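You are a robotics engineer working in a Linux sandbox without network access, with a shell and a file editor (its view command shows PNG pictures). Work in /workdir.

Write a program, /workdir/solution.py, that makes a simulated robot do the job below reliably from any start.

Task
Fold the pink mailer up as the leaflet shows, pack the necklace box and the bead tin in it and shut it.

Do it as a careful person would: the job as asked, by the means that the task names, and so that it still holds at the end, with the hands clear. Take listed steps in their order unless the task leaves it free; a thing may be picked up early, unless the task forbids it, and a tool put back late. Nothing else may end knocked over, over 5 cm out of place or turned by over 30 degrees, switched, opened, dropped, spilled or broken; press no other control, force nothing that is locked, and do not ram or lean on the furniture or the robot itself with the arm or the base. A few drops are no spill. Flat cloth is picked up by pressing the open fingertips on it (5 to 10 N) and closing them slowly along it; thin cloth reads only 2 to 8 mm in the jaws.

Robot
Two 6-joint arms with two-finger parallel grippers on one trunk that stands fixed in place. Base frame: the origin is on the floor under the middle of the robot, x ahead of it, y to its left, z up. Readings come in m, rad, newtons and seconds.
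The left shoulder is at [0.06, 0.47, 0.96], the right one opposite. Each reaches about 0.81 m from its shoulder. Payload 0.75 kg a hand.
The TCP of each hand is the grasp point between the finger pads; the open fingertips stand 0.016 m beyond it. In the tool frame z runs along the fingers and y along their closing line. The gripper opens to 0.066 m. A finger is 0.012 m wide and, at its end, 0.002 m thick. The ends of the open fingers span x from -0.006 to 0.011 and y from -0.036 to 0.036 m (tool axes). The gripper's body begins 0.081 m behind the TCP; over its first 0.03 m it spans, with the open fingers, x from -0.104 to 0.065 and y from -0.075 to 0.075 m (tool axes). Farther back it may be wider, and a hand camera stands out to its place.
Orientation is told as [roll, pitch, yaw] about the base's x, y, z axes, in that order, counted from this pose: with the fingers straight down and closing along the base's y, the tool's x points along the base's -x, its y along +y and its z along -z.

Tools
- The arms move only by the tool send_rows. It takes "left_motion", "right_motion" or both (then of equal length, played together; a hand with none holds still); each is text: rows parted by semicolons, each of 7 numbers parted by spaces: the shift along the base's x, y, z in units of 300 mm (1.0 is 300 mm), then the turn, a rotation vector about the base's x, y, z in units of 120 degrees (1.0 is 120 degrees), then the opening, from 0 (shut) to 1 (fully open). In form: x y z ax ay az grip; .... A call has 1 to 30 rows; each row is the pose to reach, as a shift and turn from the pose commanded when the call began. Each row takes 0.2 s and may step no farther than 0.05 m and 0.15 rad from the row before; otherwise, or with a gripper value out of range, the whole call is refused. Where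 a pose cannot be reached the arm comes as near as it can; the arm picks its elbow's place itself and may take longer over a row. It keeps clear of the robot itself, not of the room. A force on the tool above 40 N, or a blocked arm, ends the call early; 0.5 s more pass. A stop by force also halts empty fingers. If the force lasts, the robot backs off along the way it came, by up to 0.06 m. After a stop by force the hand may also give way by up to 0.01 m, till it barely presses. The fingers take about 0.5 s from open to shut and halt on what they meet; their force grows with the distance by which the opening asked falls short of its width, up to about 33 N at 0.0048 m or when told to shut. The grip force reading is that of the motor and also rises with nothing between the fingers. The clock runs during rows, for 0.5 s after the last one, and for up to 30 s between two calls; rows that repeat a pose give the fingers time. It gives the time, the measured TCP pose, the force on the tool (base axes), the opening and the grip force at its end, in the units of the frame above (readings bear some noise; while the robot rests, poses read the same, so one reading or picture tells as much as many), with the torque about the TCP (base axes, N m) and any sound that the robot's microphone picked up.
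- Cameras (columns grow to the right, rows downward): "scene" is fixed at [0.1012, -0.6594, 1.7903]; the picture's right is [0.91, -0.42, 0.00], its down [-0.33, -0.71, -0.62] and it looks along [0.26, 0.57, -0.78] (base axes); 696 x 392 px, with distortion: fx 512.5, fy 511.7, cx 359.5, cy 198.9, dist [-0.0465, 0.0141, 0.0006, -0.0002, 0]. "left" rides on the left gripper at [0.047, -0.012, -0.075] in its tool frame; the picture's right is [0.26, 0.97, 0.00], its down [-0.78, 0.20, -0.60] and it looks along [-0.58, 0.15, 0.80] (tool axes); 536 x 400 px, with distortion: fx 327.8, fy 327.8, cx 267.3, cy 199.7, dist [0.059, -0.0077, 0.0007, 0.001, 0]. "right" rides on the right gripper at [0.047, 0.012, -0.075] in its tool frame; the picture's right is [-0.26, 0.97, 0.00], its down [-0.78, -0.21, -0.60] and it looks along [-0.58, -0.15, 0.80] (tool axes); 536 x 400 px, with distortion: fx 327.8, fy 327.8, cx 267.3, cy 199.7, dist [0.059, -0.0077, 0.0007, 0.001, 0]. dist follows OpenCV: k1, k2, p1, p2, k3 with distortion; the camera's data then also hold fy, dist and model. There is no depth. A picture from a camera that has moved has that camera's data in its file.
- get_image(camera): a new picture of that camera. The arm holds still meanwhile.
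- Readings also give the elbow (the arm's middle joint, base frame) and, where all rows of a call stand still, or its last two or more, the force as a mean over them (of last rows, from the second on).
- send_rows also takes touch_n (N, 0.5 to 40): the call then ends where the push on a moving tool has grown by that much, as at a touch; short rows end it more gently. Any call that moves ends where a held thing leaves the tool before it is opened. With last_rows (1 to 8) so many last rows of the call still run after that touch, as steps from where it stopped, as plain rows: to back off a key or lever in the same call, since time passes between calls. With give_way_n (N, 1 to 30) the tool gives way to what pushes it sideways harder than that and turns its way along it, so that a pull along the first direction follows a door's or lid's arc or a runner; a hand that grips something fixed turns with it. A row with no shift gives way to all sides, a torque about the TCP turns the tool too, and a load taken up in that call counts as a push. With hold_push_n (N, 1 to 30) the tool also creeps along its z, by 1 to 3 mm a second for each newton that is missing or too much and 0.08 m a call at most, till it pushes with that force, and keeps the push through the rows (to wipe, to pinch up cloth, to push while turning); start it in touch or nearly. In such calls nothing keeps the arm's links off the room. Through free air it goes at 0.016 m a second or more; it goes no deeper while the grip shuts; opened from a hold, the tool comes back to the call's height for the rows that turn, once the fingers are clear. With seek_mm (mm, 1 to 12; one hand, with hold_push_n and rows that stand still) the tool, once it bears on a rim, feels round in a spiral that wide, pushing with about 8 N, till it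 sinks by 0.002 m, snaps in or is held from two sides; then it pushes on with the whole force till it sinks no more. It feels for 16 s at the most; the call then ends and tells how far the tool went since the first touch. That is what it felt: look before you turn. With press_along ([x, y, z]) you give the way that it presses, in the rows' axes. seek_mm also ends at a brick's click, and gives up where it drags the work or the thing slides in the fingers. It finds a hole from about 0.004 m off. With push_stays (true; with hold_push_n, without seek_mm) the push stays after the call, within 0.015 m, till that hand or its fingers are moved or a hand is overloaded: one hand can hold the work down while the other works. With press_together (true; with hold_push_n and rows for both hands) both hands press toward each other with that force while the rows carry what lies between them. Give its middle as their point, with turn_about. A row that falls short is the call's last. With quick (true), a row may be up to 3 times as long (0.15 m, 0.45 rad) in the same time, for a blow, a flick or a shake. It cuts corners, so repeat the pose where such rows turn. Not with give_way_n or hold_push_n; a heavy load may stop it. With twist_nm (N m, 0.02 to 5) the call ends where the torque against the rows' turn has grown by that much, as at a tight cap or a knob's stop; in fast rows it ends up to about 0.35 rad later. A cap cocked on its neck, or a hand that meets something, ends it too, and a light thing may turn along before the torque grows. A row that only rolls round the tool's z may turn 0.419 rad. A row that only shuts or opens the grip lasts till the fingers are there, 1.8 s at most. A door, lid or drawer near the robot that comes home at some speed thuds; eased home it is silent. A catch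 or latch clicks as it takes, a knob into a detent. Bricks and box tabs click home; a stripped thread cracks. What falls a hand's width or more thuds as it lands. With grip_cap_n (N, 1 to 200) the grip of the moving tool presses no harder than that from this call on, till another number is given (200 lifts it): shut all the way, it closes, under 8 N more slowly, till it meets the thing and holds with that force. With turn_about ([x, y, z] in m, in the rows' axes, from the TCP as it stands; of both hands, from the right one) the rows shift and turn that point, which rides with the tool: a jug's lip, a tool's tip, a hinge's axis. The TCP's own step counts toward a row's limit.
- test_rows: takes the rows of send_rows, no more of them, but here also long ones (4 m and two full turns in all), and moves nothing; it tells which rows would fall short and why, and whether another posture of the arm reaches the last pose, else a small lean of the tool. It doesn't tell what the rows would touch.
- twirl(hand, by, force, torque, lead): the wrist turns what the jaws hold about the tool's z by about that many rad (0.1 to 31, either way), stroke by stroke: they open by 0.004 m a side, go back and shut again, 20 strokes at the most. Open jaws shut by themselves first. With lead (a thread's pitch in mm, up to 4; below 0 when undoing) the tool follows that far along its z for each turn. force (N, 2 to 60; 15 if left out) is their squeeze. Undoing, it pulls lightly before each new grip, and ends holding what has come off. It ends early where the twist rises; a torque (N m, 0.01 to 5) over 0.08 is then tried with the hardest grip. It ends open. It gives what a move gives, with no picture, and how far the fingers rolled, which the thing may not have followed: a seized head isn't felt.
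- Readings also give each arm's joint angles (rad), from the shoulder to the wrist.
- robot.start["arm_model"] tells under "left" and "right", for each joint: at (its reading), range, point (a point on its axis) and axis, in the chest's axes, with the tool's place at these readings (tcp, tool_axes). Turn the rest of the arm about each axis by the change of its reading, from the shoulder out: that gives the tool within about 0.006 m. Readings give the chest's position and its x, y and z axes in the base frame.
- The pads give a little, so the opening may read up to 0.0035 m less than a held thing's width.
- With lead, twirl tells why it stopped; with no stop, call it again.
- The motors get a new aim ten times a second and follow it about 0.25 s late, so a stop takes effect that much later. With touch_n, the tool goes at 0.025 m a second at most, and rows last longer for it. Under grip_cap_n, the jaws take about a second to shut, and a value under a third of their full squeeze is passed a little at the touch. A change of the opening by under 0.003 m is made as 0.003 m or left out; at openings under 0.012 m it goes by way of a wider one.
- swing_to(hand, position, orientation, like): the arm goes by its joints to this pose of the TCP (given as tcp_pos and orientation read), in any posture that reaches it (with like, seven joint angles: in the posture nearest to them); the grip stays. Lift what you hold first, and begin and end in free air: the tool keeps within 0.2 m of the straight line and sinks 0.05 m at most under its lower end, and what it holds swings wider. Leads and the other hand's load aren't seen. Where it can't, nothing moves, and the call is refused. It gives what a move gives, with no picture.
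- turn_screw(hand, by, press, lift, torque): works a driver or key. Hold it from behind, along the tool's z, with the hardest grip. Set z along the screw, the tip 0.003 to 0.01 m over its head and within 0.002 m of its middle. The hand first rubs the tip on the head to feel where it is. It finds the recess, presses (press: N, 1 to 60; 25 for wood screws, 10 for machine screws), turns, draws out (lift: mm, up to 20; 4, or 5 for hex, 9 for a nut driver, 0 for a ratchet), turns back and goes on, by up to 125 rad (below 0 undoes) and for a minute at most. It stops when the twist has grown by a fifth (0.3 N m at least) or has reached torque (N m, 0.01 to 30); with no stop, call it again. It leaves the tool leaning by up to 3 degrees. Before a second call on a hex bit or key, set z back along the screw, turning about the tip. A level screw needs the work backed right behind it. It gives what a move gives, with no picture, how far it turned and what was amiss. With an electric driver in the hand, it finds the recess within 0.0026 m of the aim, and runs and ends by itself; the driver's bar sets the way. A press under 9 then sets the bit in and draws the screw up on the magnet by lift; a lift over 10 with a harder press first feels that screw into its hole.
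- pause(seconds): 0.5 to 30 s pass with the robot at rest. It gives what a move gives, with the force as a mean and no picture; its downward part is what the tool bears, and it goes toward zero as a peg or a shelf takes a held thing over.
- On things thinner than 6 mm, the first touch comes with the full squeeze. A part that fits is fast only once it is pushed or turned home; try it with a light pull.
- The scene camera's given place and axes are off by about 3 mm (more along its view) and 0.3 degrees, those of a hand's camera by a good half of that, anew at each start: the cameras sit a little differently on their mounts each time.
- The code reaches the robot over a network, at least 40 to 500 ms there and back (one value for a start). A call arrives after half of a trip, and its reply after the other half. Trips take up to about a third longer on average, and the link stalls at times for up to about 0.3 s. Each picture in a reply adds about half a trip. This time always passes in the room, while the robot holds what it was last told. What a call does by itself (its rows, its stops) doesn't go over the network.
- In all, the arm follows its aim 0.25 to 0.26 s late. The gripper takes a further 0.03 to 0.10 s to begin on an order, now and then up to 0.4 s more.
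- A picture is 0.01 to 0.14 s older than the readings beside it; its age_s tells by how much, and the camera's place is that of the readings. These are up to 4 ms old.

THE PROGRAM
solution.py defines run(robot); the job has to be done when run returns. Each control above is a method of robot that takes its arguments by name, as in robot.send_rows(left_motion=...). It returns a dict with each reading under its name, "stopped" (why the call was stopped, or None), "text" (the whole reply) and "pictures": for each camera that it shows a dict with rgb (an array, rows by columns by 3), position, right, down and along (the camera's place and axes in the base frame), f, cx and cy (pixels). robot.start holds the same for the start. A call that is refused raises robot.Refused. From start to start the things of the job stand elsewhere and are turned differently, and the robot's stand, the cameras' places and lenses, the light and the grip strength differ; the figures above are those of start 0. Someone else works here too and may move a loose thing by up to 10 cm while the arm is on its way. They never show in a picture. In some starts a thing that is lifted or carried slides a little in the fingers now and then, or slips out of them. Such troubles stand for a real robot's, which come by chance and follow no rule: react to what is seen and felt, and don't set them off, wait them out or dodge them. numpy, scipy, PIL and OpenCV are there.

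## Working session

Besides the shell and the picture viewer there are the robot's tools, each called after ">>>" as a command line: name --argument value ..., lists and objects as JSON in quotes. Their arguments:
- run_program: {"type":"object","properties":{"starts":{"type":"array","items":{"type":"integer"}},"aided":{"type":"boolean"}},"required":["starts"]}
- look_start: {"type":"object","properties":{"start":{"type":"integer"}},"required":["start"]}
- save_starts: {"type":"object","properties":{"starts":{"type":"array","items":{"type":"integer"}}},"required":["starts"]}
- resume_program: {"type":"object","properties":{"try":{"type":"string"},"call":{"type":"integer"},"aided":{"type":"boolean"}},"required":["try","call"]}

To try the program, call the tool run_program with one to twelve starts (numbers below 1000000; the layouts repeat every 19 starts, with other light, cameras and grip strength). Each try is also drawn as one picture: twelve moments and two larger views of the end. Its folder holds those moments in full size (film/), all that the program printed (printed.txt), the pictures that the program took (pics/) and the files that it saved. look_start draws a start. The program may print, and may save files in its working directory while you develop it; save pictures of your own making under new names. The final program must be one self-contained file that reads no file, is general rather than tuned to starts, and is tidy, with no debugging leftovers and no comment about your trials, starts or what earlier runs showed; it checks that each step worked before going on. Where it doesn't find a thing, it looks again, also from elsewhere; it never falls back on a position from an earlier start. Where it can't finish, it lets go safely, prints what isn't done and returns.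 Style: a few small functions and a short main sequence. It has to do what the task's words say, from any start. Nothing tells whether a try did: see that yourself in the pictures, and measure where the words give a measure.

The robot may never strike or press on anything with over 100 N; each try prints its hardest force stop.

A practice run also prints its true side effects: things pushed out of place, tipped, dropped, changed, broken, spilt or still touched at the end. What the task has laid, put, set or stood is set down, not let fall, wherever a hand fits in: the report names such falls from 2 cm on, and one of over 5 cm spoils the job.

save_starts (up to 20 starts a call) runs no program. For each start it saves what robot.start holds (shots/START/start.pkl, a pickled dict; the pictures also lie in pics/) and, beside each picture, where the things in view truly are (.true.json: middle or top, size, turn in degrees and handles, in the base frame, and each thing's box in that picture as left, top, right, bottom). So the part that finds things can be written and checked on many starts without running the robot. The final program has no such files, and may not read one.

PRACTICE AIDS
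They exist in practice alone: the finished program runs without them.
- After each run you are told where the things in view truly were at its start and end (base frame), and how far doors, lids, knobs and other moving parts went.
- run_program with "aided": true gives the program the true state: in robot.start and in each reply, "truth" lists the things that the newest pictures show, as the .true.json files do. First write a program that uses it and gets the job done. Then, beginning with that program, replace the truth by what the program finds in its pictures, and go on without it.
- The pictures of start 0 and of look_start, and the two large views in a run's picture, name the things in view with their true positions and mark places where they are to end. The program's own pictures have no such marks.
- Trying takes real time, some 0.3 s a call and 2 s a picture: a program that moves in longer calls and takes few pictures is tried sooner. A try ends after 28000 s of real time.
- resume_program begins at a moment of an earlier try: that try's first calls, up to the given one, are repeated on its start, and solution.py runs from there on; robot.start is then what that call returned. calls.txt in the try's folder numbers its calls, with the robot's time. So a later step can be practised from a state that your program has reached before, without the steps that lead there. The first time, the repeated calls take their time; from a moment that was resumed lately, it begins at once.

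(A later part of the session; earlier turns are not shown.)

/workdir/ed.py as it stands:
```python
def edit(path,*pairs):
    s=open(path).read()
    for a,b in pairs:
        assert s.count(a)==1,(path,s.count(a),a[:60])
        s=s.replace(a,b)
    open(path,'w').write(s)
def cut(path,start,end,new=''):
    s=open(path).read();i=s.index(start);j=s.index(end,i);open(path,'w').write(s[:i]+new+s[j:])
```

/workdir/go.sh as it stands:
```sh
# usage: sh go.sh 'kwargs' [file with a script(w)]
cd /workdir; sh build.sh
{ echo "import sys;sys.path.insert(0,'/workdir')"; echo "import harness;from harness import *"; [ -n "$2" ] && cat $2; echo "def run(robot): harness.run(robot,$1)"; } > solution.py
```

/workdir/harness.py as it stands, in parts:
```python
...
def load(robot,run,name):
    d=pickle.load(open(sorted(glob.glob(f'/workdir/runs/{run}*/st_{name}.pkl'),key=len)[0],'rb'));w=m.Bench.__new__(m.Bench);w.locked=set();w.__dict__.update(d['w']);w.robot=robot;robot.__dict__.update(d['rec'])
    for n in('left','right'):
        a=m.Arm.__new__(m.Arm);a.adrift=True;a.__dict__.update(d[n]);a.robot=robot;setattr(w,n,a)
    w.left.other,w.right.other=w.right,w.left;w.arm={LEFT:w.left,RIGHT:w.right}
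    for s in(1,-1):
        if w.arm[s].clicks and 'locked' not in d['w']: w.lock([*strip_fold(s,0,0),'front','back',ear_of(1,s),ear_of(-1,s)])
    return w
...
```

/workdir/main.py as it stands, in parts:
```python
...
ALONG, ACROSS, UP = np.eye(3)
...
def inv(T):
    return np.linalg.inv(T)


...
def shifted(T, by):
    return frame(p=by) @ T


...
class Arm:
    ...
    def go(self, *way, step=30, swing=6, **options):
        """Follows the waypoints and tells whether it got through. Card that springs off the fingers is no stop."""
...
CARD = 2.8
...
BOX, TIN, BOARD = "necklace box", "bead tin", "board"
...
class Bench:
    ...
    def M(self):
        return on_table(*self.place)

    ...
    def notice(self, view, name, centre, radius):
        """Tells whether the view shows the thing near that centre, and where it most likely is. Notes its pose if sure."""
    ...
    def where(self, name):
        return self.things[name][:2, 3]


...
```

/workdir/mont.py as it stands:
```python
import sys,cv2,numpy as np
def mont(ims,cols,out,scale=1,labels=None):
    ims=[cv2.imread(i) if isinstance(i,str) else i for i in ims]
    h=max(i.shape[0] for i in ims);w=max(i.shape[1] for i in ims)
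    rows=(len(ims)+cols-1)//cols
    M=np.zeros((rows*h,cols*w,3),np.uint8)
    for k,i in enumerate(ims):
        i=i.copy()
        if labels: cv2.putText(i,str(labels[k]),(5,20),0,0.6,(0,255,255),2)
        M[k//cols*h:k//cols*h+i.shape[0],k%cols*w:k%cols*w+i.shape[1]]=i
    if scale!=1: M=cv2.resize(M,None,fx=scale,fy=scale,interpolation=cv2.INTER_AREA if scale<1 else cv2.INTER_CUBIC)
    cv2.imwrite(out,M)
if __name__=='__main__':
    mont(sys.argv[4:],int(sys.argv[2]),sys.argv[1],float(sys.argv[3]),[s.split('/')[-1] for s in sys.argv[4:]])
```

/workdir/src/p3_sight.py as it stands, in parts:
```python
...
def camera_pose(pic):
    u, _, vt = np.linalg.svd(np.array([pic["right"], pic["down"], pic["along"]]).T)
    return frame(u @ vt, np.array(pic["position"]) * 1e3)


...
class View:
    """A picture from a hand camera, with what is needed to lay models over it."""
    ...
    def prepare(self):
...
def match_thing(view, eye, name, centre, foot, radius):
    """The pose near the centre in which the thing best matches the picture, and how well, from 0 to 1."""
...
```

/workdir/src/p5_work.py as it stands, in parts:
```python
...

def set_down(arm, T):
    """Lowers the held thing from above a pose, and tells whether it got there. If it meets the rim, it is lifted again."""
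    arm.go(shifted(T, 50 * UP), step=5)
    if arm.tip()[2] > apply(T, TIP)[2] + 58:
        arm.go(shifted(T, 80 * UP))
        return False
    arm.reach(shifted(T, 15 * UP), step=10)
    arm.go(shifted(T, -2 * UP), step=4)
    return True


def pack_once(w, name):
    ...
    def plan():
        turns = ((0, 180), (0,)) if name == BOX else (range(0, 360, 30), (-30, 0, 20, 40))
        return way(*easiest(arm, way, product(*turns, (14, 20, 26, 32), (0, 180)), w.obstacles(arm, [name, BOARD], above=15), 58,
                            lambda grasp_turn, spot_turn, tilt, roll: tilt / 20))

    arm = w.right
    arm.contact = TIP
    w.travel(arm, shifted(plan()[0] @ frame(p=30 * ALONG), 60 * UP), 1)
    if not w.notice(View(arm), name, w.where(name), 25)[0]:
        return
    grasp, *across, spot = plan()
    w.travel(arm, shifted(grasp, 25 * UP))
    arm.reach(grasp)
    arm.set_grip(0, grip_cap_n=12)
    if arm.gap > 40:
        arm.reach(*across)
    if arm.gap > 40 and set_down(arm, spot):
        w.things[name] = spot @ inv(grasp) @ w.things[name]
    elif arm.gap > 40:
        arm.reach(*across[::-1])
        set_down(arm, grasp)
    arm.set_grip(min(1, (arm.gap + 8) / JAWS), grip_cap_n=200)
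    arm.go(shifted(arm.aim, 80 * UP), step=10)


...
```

```bash
cd /workdir; ls runs/077_start31 | head; tail -75 runs/077_start31/calls.txt | cut -c1-110 | head -30; cat items.py
```

```text
calls.txt
film
film.png
pics
printed.txt
solution.py
719 1640.5 s send_rows
720 1641.4 s send_rows
721 1642.3 s send_rows
722 1644.0 s send_rows
723 1650.7 s send_rows
724 1652.0 s send_rows
725 1652.9 s send_rows
726 1653.8 s send_rows
727 1654.8 s send_rows
728 1656.7 s send_rows
729 1658.2 s send_rows
730 1659.8 s send_rows
731 1662.1 s send_rows
732 1664.5 s send_rows
733 1672.1 s send_rows
734 1673.8 s send_rows
735 1673.9 s get_image
736 1679.0 s send_rows
737 1679.9 s send_rows
738 1680.1 s get_image
739 1684.7 s send_rows
740 1685.6 s send_rows
741 1685.8 s get_image
742 1693.5 s send_rows
743 1696.1 s send_rows
744 1696.3 s get_image
745 1701.2 s send_rows
746 1702.4 s send_rows
747 1702.5 s get_image
748 1707.5 s send_rows
"""items.py glob: true places of the packed things in the mailer's frame, at each notice"""
from harness import *
import sys
for d in sorted(glob.glob('runs/'+sys.argv[1])):
    out=[]
    for k in('s6','s7'):
        try: st=pickle.load(open(f'{d}/st_{k}.pkl','rb'))
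        except OSError: continue
        r=st['rec'];M=on_table(*r['place'])
        out+=[k]+[f"{n[-3:]}{X[:2,3].round()}"+(f"{(np.degrees(np.arctan2(X[1,0],X[0,0]))+90)%180-90:.0f}" if n==BOX else '')+'?'*(r['when']['M']-r['when'][n]>25) for n in(BOX,TIN) for X in [inv(M)@r['things'][n]]]
    if out: print(d[5:],*out)
```

View /workdir/runs/077_start31/film.png

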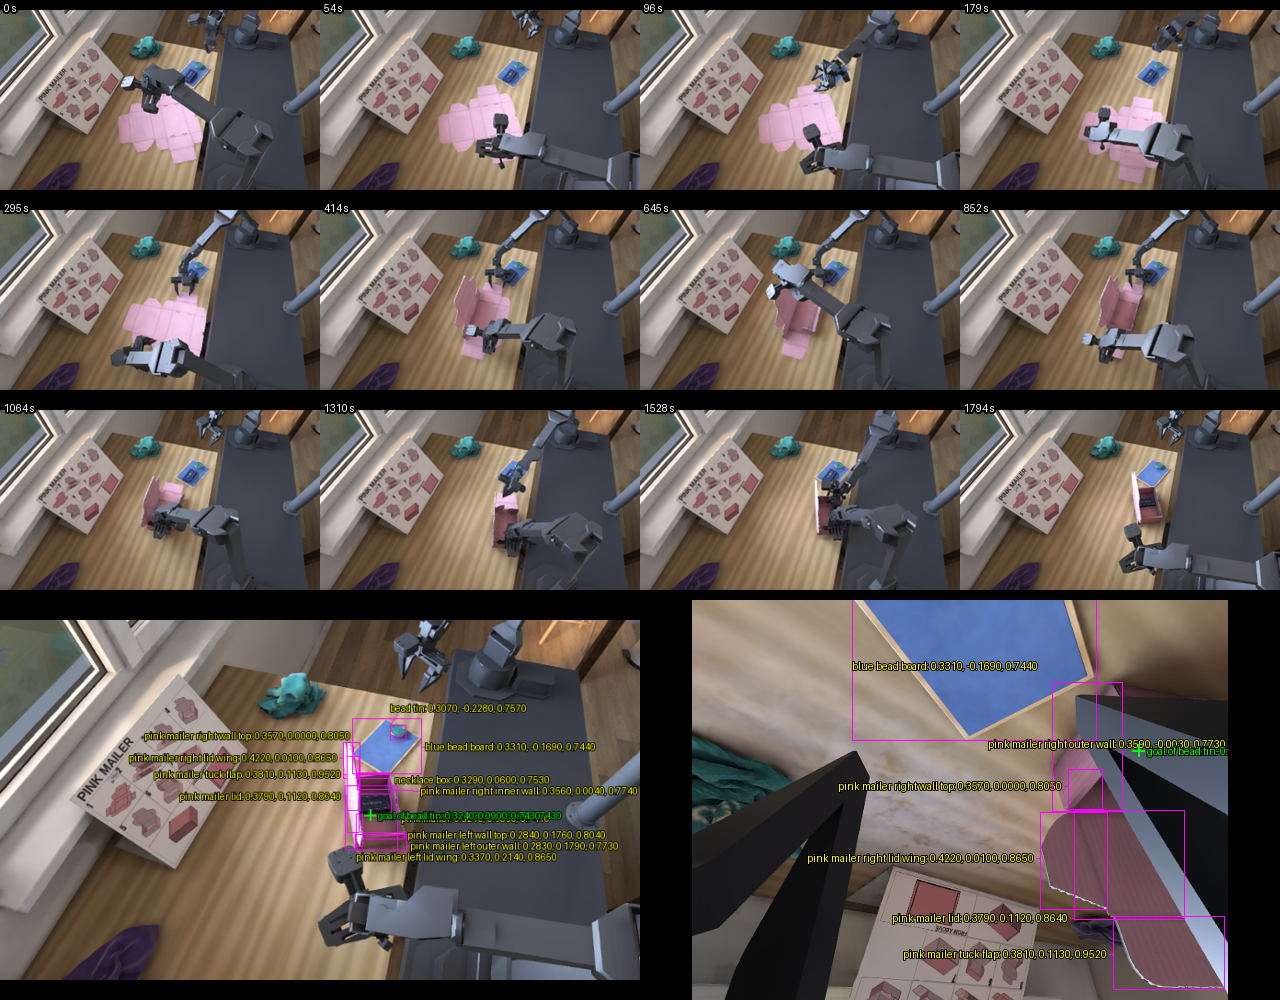

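```bash
cd /workdir; ls runs/077_start31/pics | grep png | tail -24 | tr '\n' ' '; tail -50 runs/077_start31/calls.txt | awk '{printf "%s:%s ",$1,substr($4,1,4)}'; python3 - <<'E'
import glob,sys
from mont import mont
fs=sorted(glob.glob('/workdir/runs/077_start31/pics/*right.png'))[-20:]
mont(fs,5,'/workdir/v/a.png',0.5,[f.split('/')[-1][:-4] for f in fs])
E
python3 items.py '07[456]*'
```

```text
687_right.png 701_right.png 706_right.png 729_right.png 732_right.png 758_right.png 761_right.png 772_right.png 774_right.png 777_right.png 796_right.png 799_right.png 802_right.png 806_right.png 809_right.png 811_right.png 816_right.png 819_right.png 824_right.png 830_right.png 834_right.png 839_right.png 843_right.png 846_right.png 744:get_ 745:send 746:send 747:get_ 748:send 749:get_ 750:send 751:send 752:send 753:send 754:get_ 755:send 756:send 757:get_ 758:send 759:send 760:send 761:send 762:get_ 763:send 764:send 765:send 766:send 767:send 768:get_ 769:send 770:send 771:send 772:get_ 773:send 774:send 775:send 776:send 777:get_ 778:send 779:send 780:send 781:get_ 782:send 783:send 784:get_ 785:send 786:send 787:send 788:send 789:send 790:send 791:send 792:send 793:send 074_start11 s6 box[  6. -31.]0 tin[11. 36.] s7 box[  5. -31.]-1 tin[10. 37.]
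074_start3 s6 box[ -1. -34.]-2 tin[ 7. 33.] s7 box[ -1. -34.]-1 tin[ 7. 34.]
074_start7 s6 box[ -4. -36.]-7 tin[ 9. 38.] s7 box[ -2. -36.]-7 tin[ 9. 37.]
074_start9 s6 box[  8. -32.]-2 tin[23. 31.]
075_start0 s6 box[  3. -37.]-2 tin[12. 34.] s7 box[  2. -37.]-3 tin[11. 34.]
075_start14 s6 box[  7. -30.]2 tin[11. 36.] s7 box[  7. -30.]1 tin[12. 36.]
075_start8 s6 box[  3. -34.]0 tin[22. 35.] s7 box[  5. -34.]0 tin[23. 37.]
076_start20 s6 box[ -8. -41.]-8 tin[13. 31.] s7 box[ -8. -39.]-8 tin[13. 32.]
076_start21 s6 box[  2. -30.]3 tin[13. 38.]
076_start25 s6 box[  9. -42.]9 tin[10. 33.] s7 box[  8. -41.]9 tin[ 9. 33.]
076_start26 s6 box[  6. -31.]-1 tin[ 9. 35.] s7 box[  7. -30.]0 tin[ 7. 35.]
076_start32 s6 box[ -4. -34.]1 tin[ 9. 30.]
076_start36 s6 box[  4. -35.]-3 tin[11. 31.] s7 box[  2. -35.]-3 tin[10. 31.]
```

```bash
cd /workdir; sed -n 265,342p src/p3_sight.py
```

```text
        return len(found) > 70 and found.mean() > bar and covered > 0.6 * sum(view.odds.clip(0).sum() for view in self.views)

    def refine(self, spans):
        """Draws the model's edges onto those of the pictures."""
        steps = np.sqrt(1 / np.diag(self.known)).clip(0, 1) * 0.05
        for span in spans:
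            nudged = self.x + np.diag(steps)
            poses, moved = panel_poses(self.x), np.array([panel_poses(x) for x in nudged[:STATE]])
            rows = []
            for k, view in enumerate(self.views):
                eye, own = self.eye(k, self.x), self.own(k)
                edges = edges_in_sight(eye @ poses, self.x[:STATE], view.lens, view.sight)
                if len(edges[0]):
                    J = np.zeros((len(edges[0]), len(self.x)))
                    J[:, :STATE] = slopes(eye @ moved, edges, view.lens)
                    J[:, own] = slopes(np.array([self.eye(k, nudged[i]) @ poses for i in own]), edges, view.lens)
                    rows.append((J / steps, *view.edge_offsets(edges, span)))
            if not rows:
                return
            J, miss, clear = map(np.concatenate, zip(*rows))
            change = np.zeros(len(self.x))
            for scale in span * np.array([0.8, 0.5, 0.4, 0.4]):
                agree = clear / (1 + ((miss - J @ change) / scale) ** 2) ** 2
                weighted = J.T * agree / (1.5 * scale) ** 2
                self.cov = inv(weighted @ J + self.known)
                change = self.cov @ (weighted @ miss + self.known @ (self.prior - self.x))
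            self.x = self.x + change


def rectangle_marks(*sizes):
    """For each side of these rectangles: points on it, each with the direction of its normal."""
    along = np.linspace(-0.42, 0.42, 7)
    return ([[(t * a, s * b / 2, 90) for a, b in sizes for t in along] for s in (1, -1)]
            + [[(s * a / 2, t * b, 0) for a, b in sizes for t in along[::2]] for s in (1, -1)])


def circle_marks(*radii):
    return [[(*turn(UP, a)[:2, 0] * r, a) for r in radii for a in range(start, start + 90, 15)] for start in range(0, 360, 90)]


# How the top of each thing looks: edges, coloured points, the weights of log r, g and b in that colour, plain points
LOOKS = {
    BOX: (rectangle_marks((95, 50), (87, 42)), lattice((-38, -15), (38, 15), 4), (-6, 0, 6),
          [(x, y) for x in range(-36, 37, 9) for y in (-14, 14)]),
    TIN: (circle_marks(25.5, 20.5), lattice((-12, -12), (12, 12), 4), (-5, 5, 0), []),
    BOARD: (rectangle_marks((188, 128)), lattice((-80, -52), (80, 52), 5), (-4, 0, 4), []),
}


def plan_maps(view, eye, centre, height, half, scale, tint):
    """The picture as from straight above: its edges across each of twelve directions, a colour, and where it is plain."""
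    x, y = np.meshgrid(*[np.arange(-half, half + 1) * scale] * 2)
    pixels = project(view.lens, apply(eye, np.dstack([x + centre[0], y + centre[1], 0 * x + TABLE + height])))
    logs = cv2.GaussianBlur(sample(view.logs, pixels), (0, 0), 0.8)
    dy, dx = np.gradient(logs, axis=(0, 1))
    across = np.array([np.linalg.norm(dx * np.cos(a) + dy * np.sin(a), axis=2) for a in np.radians(range(0, 180, 15))])
    edges = np.tanh(np.maximum(across - 2 * np.roll(across, 6, 0), 0) / 0.1)
    maps = np.r_[edges, [np.clip(logs @ tint, -1, 1), 1 - np.tanh(across.max(0) / 0.15)]]
    return maps.astype(np.float32) * (sample(view.sight, pixels) > 0.99)


def match_thing(view, eye, name, centre, foot, radius):
    """The pose near the centre in which the thing best matches the picture, and how well, from 0 to 1."""
    def mean(points, layers, yaw):
        corners = np.rint(np.array(points)[:, :2] @ turn(UP, yaw)[:2, :2].T / scale).astype(int) + half - n
        return sum(maps[k, y:y + 2 * n + 1, x:x + 2 * n + 1] for (x, y), k in zip(corners, layers)) / len(points)

    def score(yaw):
        edges = np.prod([0.03 + mean(side, [round((a + yaw) / 15) % 12 for _, _, a in side], yaw) for side in sides], 0) ** 0.25
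        return edges * (0.3 + 0.7 * mean(coloured, repeated(12), yaw)) * (mean(plain, repeated(13), yaw) if plain else 1)

    sides, coloured, tint, plain = LOOKS[name]
    scale, turns = 3 if name == BOARD else 1, [0] if name == TIN else range(0, 180, 3)
    n, half = int(radius / scale), int((radius + np.hypot(*SIZE[name][:2]) / 2) / scale) + 2
    maps = plan_maps(view, eye, centre, foot + SIZE[name][2], half, scale, tint)
    scores = np.array([score(yaw) for yaw in turns])
    k, y, x = np.unravel_index(scores.argmax(), scores.shape)
    return on_table(centre[0] + (x - n) * scale, centre[1] + (y - n) * scale, turns[k], foot), scores.max()
```

View /workdir/v/a.png

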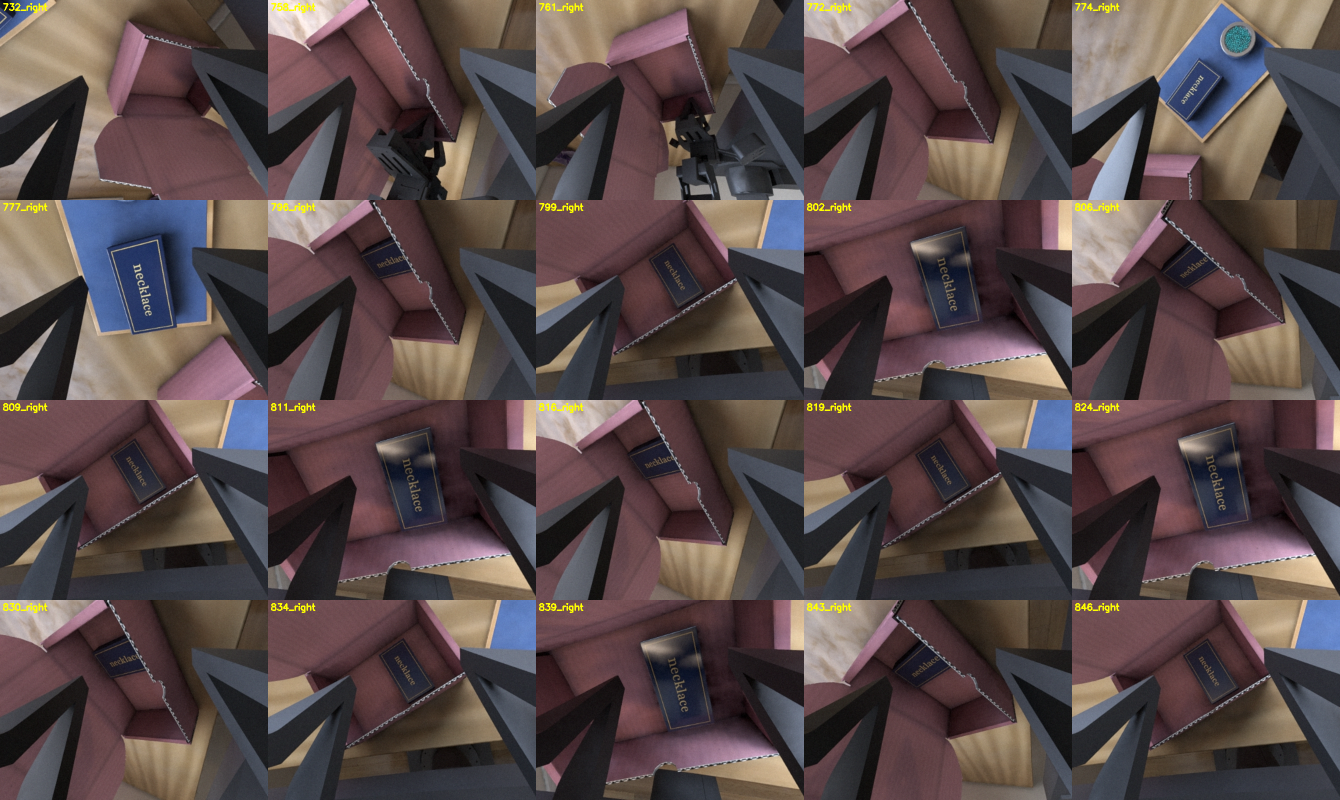

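```bash
cd /workdir; sed -n 1,75p src/p3_sight.py; cat runs/077_start31/pics/802_right.json | head -c 900
```

```text
# ------------------------------------------------------------------ seeing
# The mailer's state is one vector: x, y and yaw of its base, then the angle of each crease.

def camera_pose(pic):
    u, _, vt = np.linalg.svd(np.array([pic["right"], pic["down"], pic["along"]]).T)
    return frame(u @ vt, np.array(pic["position"]) * 1e3)


def project(lens, X):
    z = np.maximum(X[..., 2], 1.0)
    x, y = X[..., 0] / z, X[..., 1] / z
    k1, k2, p1, p2, k3 = lens["dist"]
    r2 = np.minimum(x * x + y * y, 2)
    d = 1 + r2 * (k1 + r2 * (k2 + r2 * k3))
    return np.stack([lens["f"] * (x * d + 2 * p1 * x * y + p2 * (r2 + 2 * x * x)) + lens["cx"],
                     lens["fy"] * (y * d + p1 * (r2 + 2 * y * y) + 2 * p2 * x * y) + lens["cy"]], -1)


def sample(image, pixels):
    """The image at these (fractional) pixels; zero beyond its border."""
    grid = pixels.reshape(len(pixels), -1, 2).astype(np.float32)
    return cv2.remap(image, grid, None, cv2.INTER_LINEAR).reshape(pixels.shape[:-1] + image.shape[2:])


def open_sight(arm, lens, camera, gap):
    """An image that is 1 where neither the arm's own fingers nor the other arm stand in the camera's way."""
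    sight = np.ones(lens["rgb"].shape[:2], np.float32)
    fingers = [apply(inv(arm.mount), finger_points(side, gap)) for side in (1, -1)]
    for X in fingers + [apply(inv(camera), P) for P in arm.other.parts()]:
        if (X[:, 2] > 8).any():
            hull = cv2.convexHull(project(lens, X[X[:, 2] > 8]).astype(np.int32))
            cv2.fillConvexPoly(sight, hull, 0)
    return cv2.erode(sight, np.ones((15, 15), np.uint8), borderValue=0)


def edge_model(step=6):
    """Points along the outlines: their panel, their place, the way into the card, and the crease they lie on, if any."""
    rows = []
    for name, outline, solid in [(name, PANELS[name][2], 1) for name in PANELS] + [("base", slot, -1) for slot in SLOTS]:
        P = np.array(outline, np.float32)
        sense = solid * np.sign(cv2.contourArea(P, True))
        for a, b in zip(P, np.roll(P, -1, 0)):
            n, d = int(np.linalg.norm(b - a) / step + 0.3), unit(b - a)
            on = [k for k, crease in enumerate(CREASES) for parent, out, line in [PANELS[crease]]
                  if name in (crease, parent) and np.abs((np.array([a, b]) - line[0]) @ out).max() < 0.5]
            rows += [(list(PANELS).index(name), *(a + (k + 0.5) / n * (b - a)), 0, -sense * d[1], sense * d[0], 0, (on + [-1])[0])
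                     for k in range(n)]
    rows = np.array(rows)
    return rows[:, 0].astype(int), rows[:, 1:4], rows[:, 4:7], rows[:, 7].astype(int)


def panel_map():
    """The flat blank as an image of panel numbers."""
    image = np.full((600, 700), 255, np.uint8)
    for k, (_, _, outline) in enumerate(PANELS.values()):
        cv2.fillPoly(image, [np.rint(np.array(outline) + 300).astype(np.int32)], k)
    return image


EDGE_PANEL, EDGE_AT, EDGE_INWARD, EDGE_CREASE = edge_model()
PANEL_MAP = panel_map()


def panel_poses(state):
    return on_table(*state[:3]) @ np.array(list(panel_frames(dict(zip(CREASES, state[3:]))).values()))


def carried(T, panel, P):
    """Each point moved by the pose of its panel."""
    T = np.take(T, panel, -3)
    return (T[..., :3, :3] * P[:, None]).sum(-1) + T[..., :3, 3]


{"position": [0.3785, 0.0645, 0.9176], "right": [0.1394, -0.9884, -0.0606], "down": [-0.9012, -0.152, 0.4058], "along": [-0.4104, -0.002, -0.912], "f": 327.8, "cx": 267.3, "cy": 199.7, "fy": 327.8, "dist": [0.059, -0.0077, 0.0007, 0.001, 0], "model": "radial", "age_s": 0.064}
```

```bash
cd /workdir; sed -n '/^class View/,/^class Fit/p' src/p3_sight.py | head -40; cat > /tmp/g.py <<'E'
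import sys;sys.path.insert(0,'/workdir')
from harness import *
import json
from PIL import Image
for n in(799,802,809,811,824,839):
    f=f'/workdir/runs/077_start31/pics/{n}_right';p=json.load(open(f+'.json'));p['rgb']=np.array(Image.open(f+'.png').convert('RGB'))
    v=m.View.__new__(m.View);v.lens=p;v.sight=np.ones(p['rgb'].shape[:2],'f4');v.prepare()
    T,s=match_thing(v,inv(camera_pose(p)),BOX,(329,60),CARD,40);print(n,T[:2,3],round(s,2))
E
python3 /tmp/g.py
```

```text
class View:
    """A picture from a hand camera, with what is needed to lay models over it."""

    def __init__(self, arm):
        self.arm, self.lens = arm, arm.robot.get_image(camera=arm.name)["pictures"][arm.name]
        self.q = joints_for(arm.side, camera_pose(self.lens) @ inv(arm.mount))
        self.camera = forward(arm.side, self.q + arm.offset) @ arm.mount
        self.sight = open_sight(arm, self.lens, self.camera, arm.gap)
        self.prepare()

    def prepare(self):
        rgb = cv2.GaussianBlur(self.lens["rgb"].astype(np.float32), (0, 0), 0.7)
        self.logs = np.log(rgb + 14)
        r, g, b = np.moveaxis(self.logs, -1, 0)
        glare = np.clip((262 - rgb[..., 1]) / 90, 0.15, 1)
        blown, lit = np.clip((rgb.min(-1) - 228) / 20, 0, 0.8), np.clip((rgb[..., 0] - 24) / 22, 0, 1)
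        pink = np.clip(np.minimum(r + b - 2 * g, 2.5 * (r - g)) / glare / 0.3, blown, 1)
        self.pink, self.tones = pink * lit, np.dstack([(r + b - 2 * g) / glare, (r + g + b) / 3])
        self.odds = cv2.resize((2 * pink - 1) * lit * self.sight, None, fx=0.25, fy=0.25, interpolation=cv2.INTER_AREA)

    def eye(self, trim, wobble):
        """From the base frame into the camera's, given the arm's trim and this one picture's own error."""
        return inv(forward(self.arm.side, self.q + trim[:6]) @ self.arm.mount @ frame(rot(wobble[3:]), trim[6:] + wobble[:3]))

    def cover(self, corners):
        """For each set of panel corners in the camera's frame: how much more pink than other they would cover."""
        scores, mask = [], np.zeros(self.odds.shape, np.uint8)
        for pixels in np.rint(project(self.lens, corners) * 4 - 6).astype(np.int32):
            mask[:] = 0
            for a, b in zip(CORNER_SPLIT, CORNER_SPLIT[1:]):
                cv2.fillConvexPoly(mask, pixels[a:b], 1, shift=4)
            scores.append(float((self.odds * mask).sum()))
        return np.array(scores)

    def contrast(self, pixel, normal, along):
        """How much it looks like the card's edge at these distances along the normals."""
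        at = pixel[:, None] + normal[:, None] * along[:, None]
        step = normal[:, None] * 1.2
        d = sample(self.tones, at - step) - sample(self.tones, at + step)
        strength = np.hypot(np.maximum(d[..., 0], 0), d[..., 1])
799 [325.  49.] 0.48
802 [312.  50.] 0.29
809 [325.  50.] 0.49
811 [313.  51.] 0.24
824 [327.  56.] 0.25
839 [312.  49.] 0.26
```

```bash
cd /workdir; python3 - <<'E'
from ed import *
edit('src/p5_work.py',
('''def set_down(arm, T):
    """Lowers the held thing from above a pose, and tells whether it got there. If it meets the rim, it is lifted again."""''',
'''def set_down(arm, T, on=(0, 0, 0)):
    """Lowers the held thing to a pose and a little further on. If it meets the rim, lifts it again and tells so."""'''),
('''    arm.go(shifted(T, -2 * UP), step=4)
    return True''','''    arm.go(shifted(T, on + 7 * UP), shifted(T, on - 2 * UP), step=4)
    return True'''),
('''    if not w.notice(View(arm), name, w.where(name), 25)[0]:
        return
''','''    sure, hint = w.notice(View(arm), name, w.where(name), 25)
    if not sure and np.linalg.norm(hint - w.where(name)) > 8:
        return
'''),
('set_down(arm, spot):','set_down(arm, spot, 6 * (name == BOX) * w.M[:3, 0]):'))
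E
sh go.sh 'override=False,scene=False'; python3 -c "import main"
```

```text
(no output)
```

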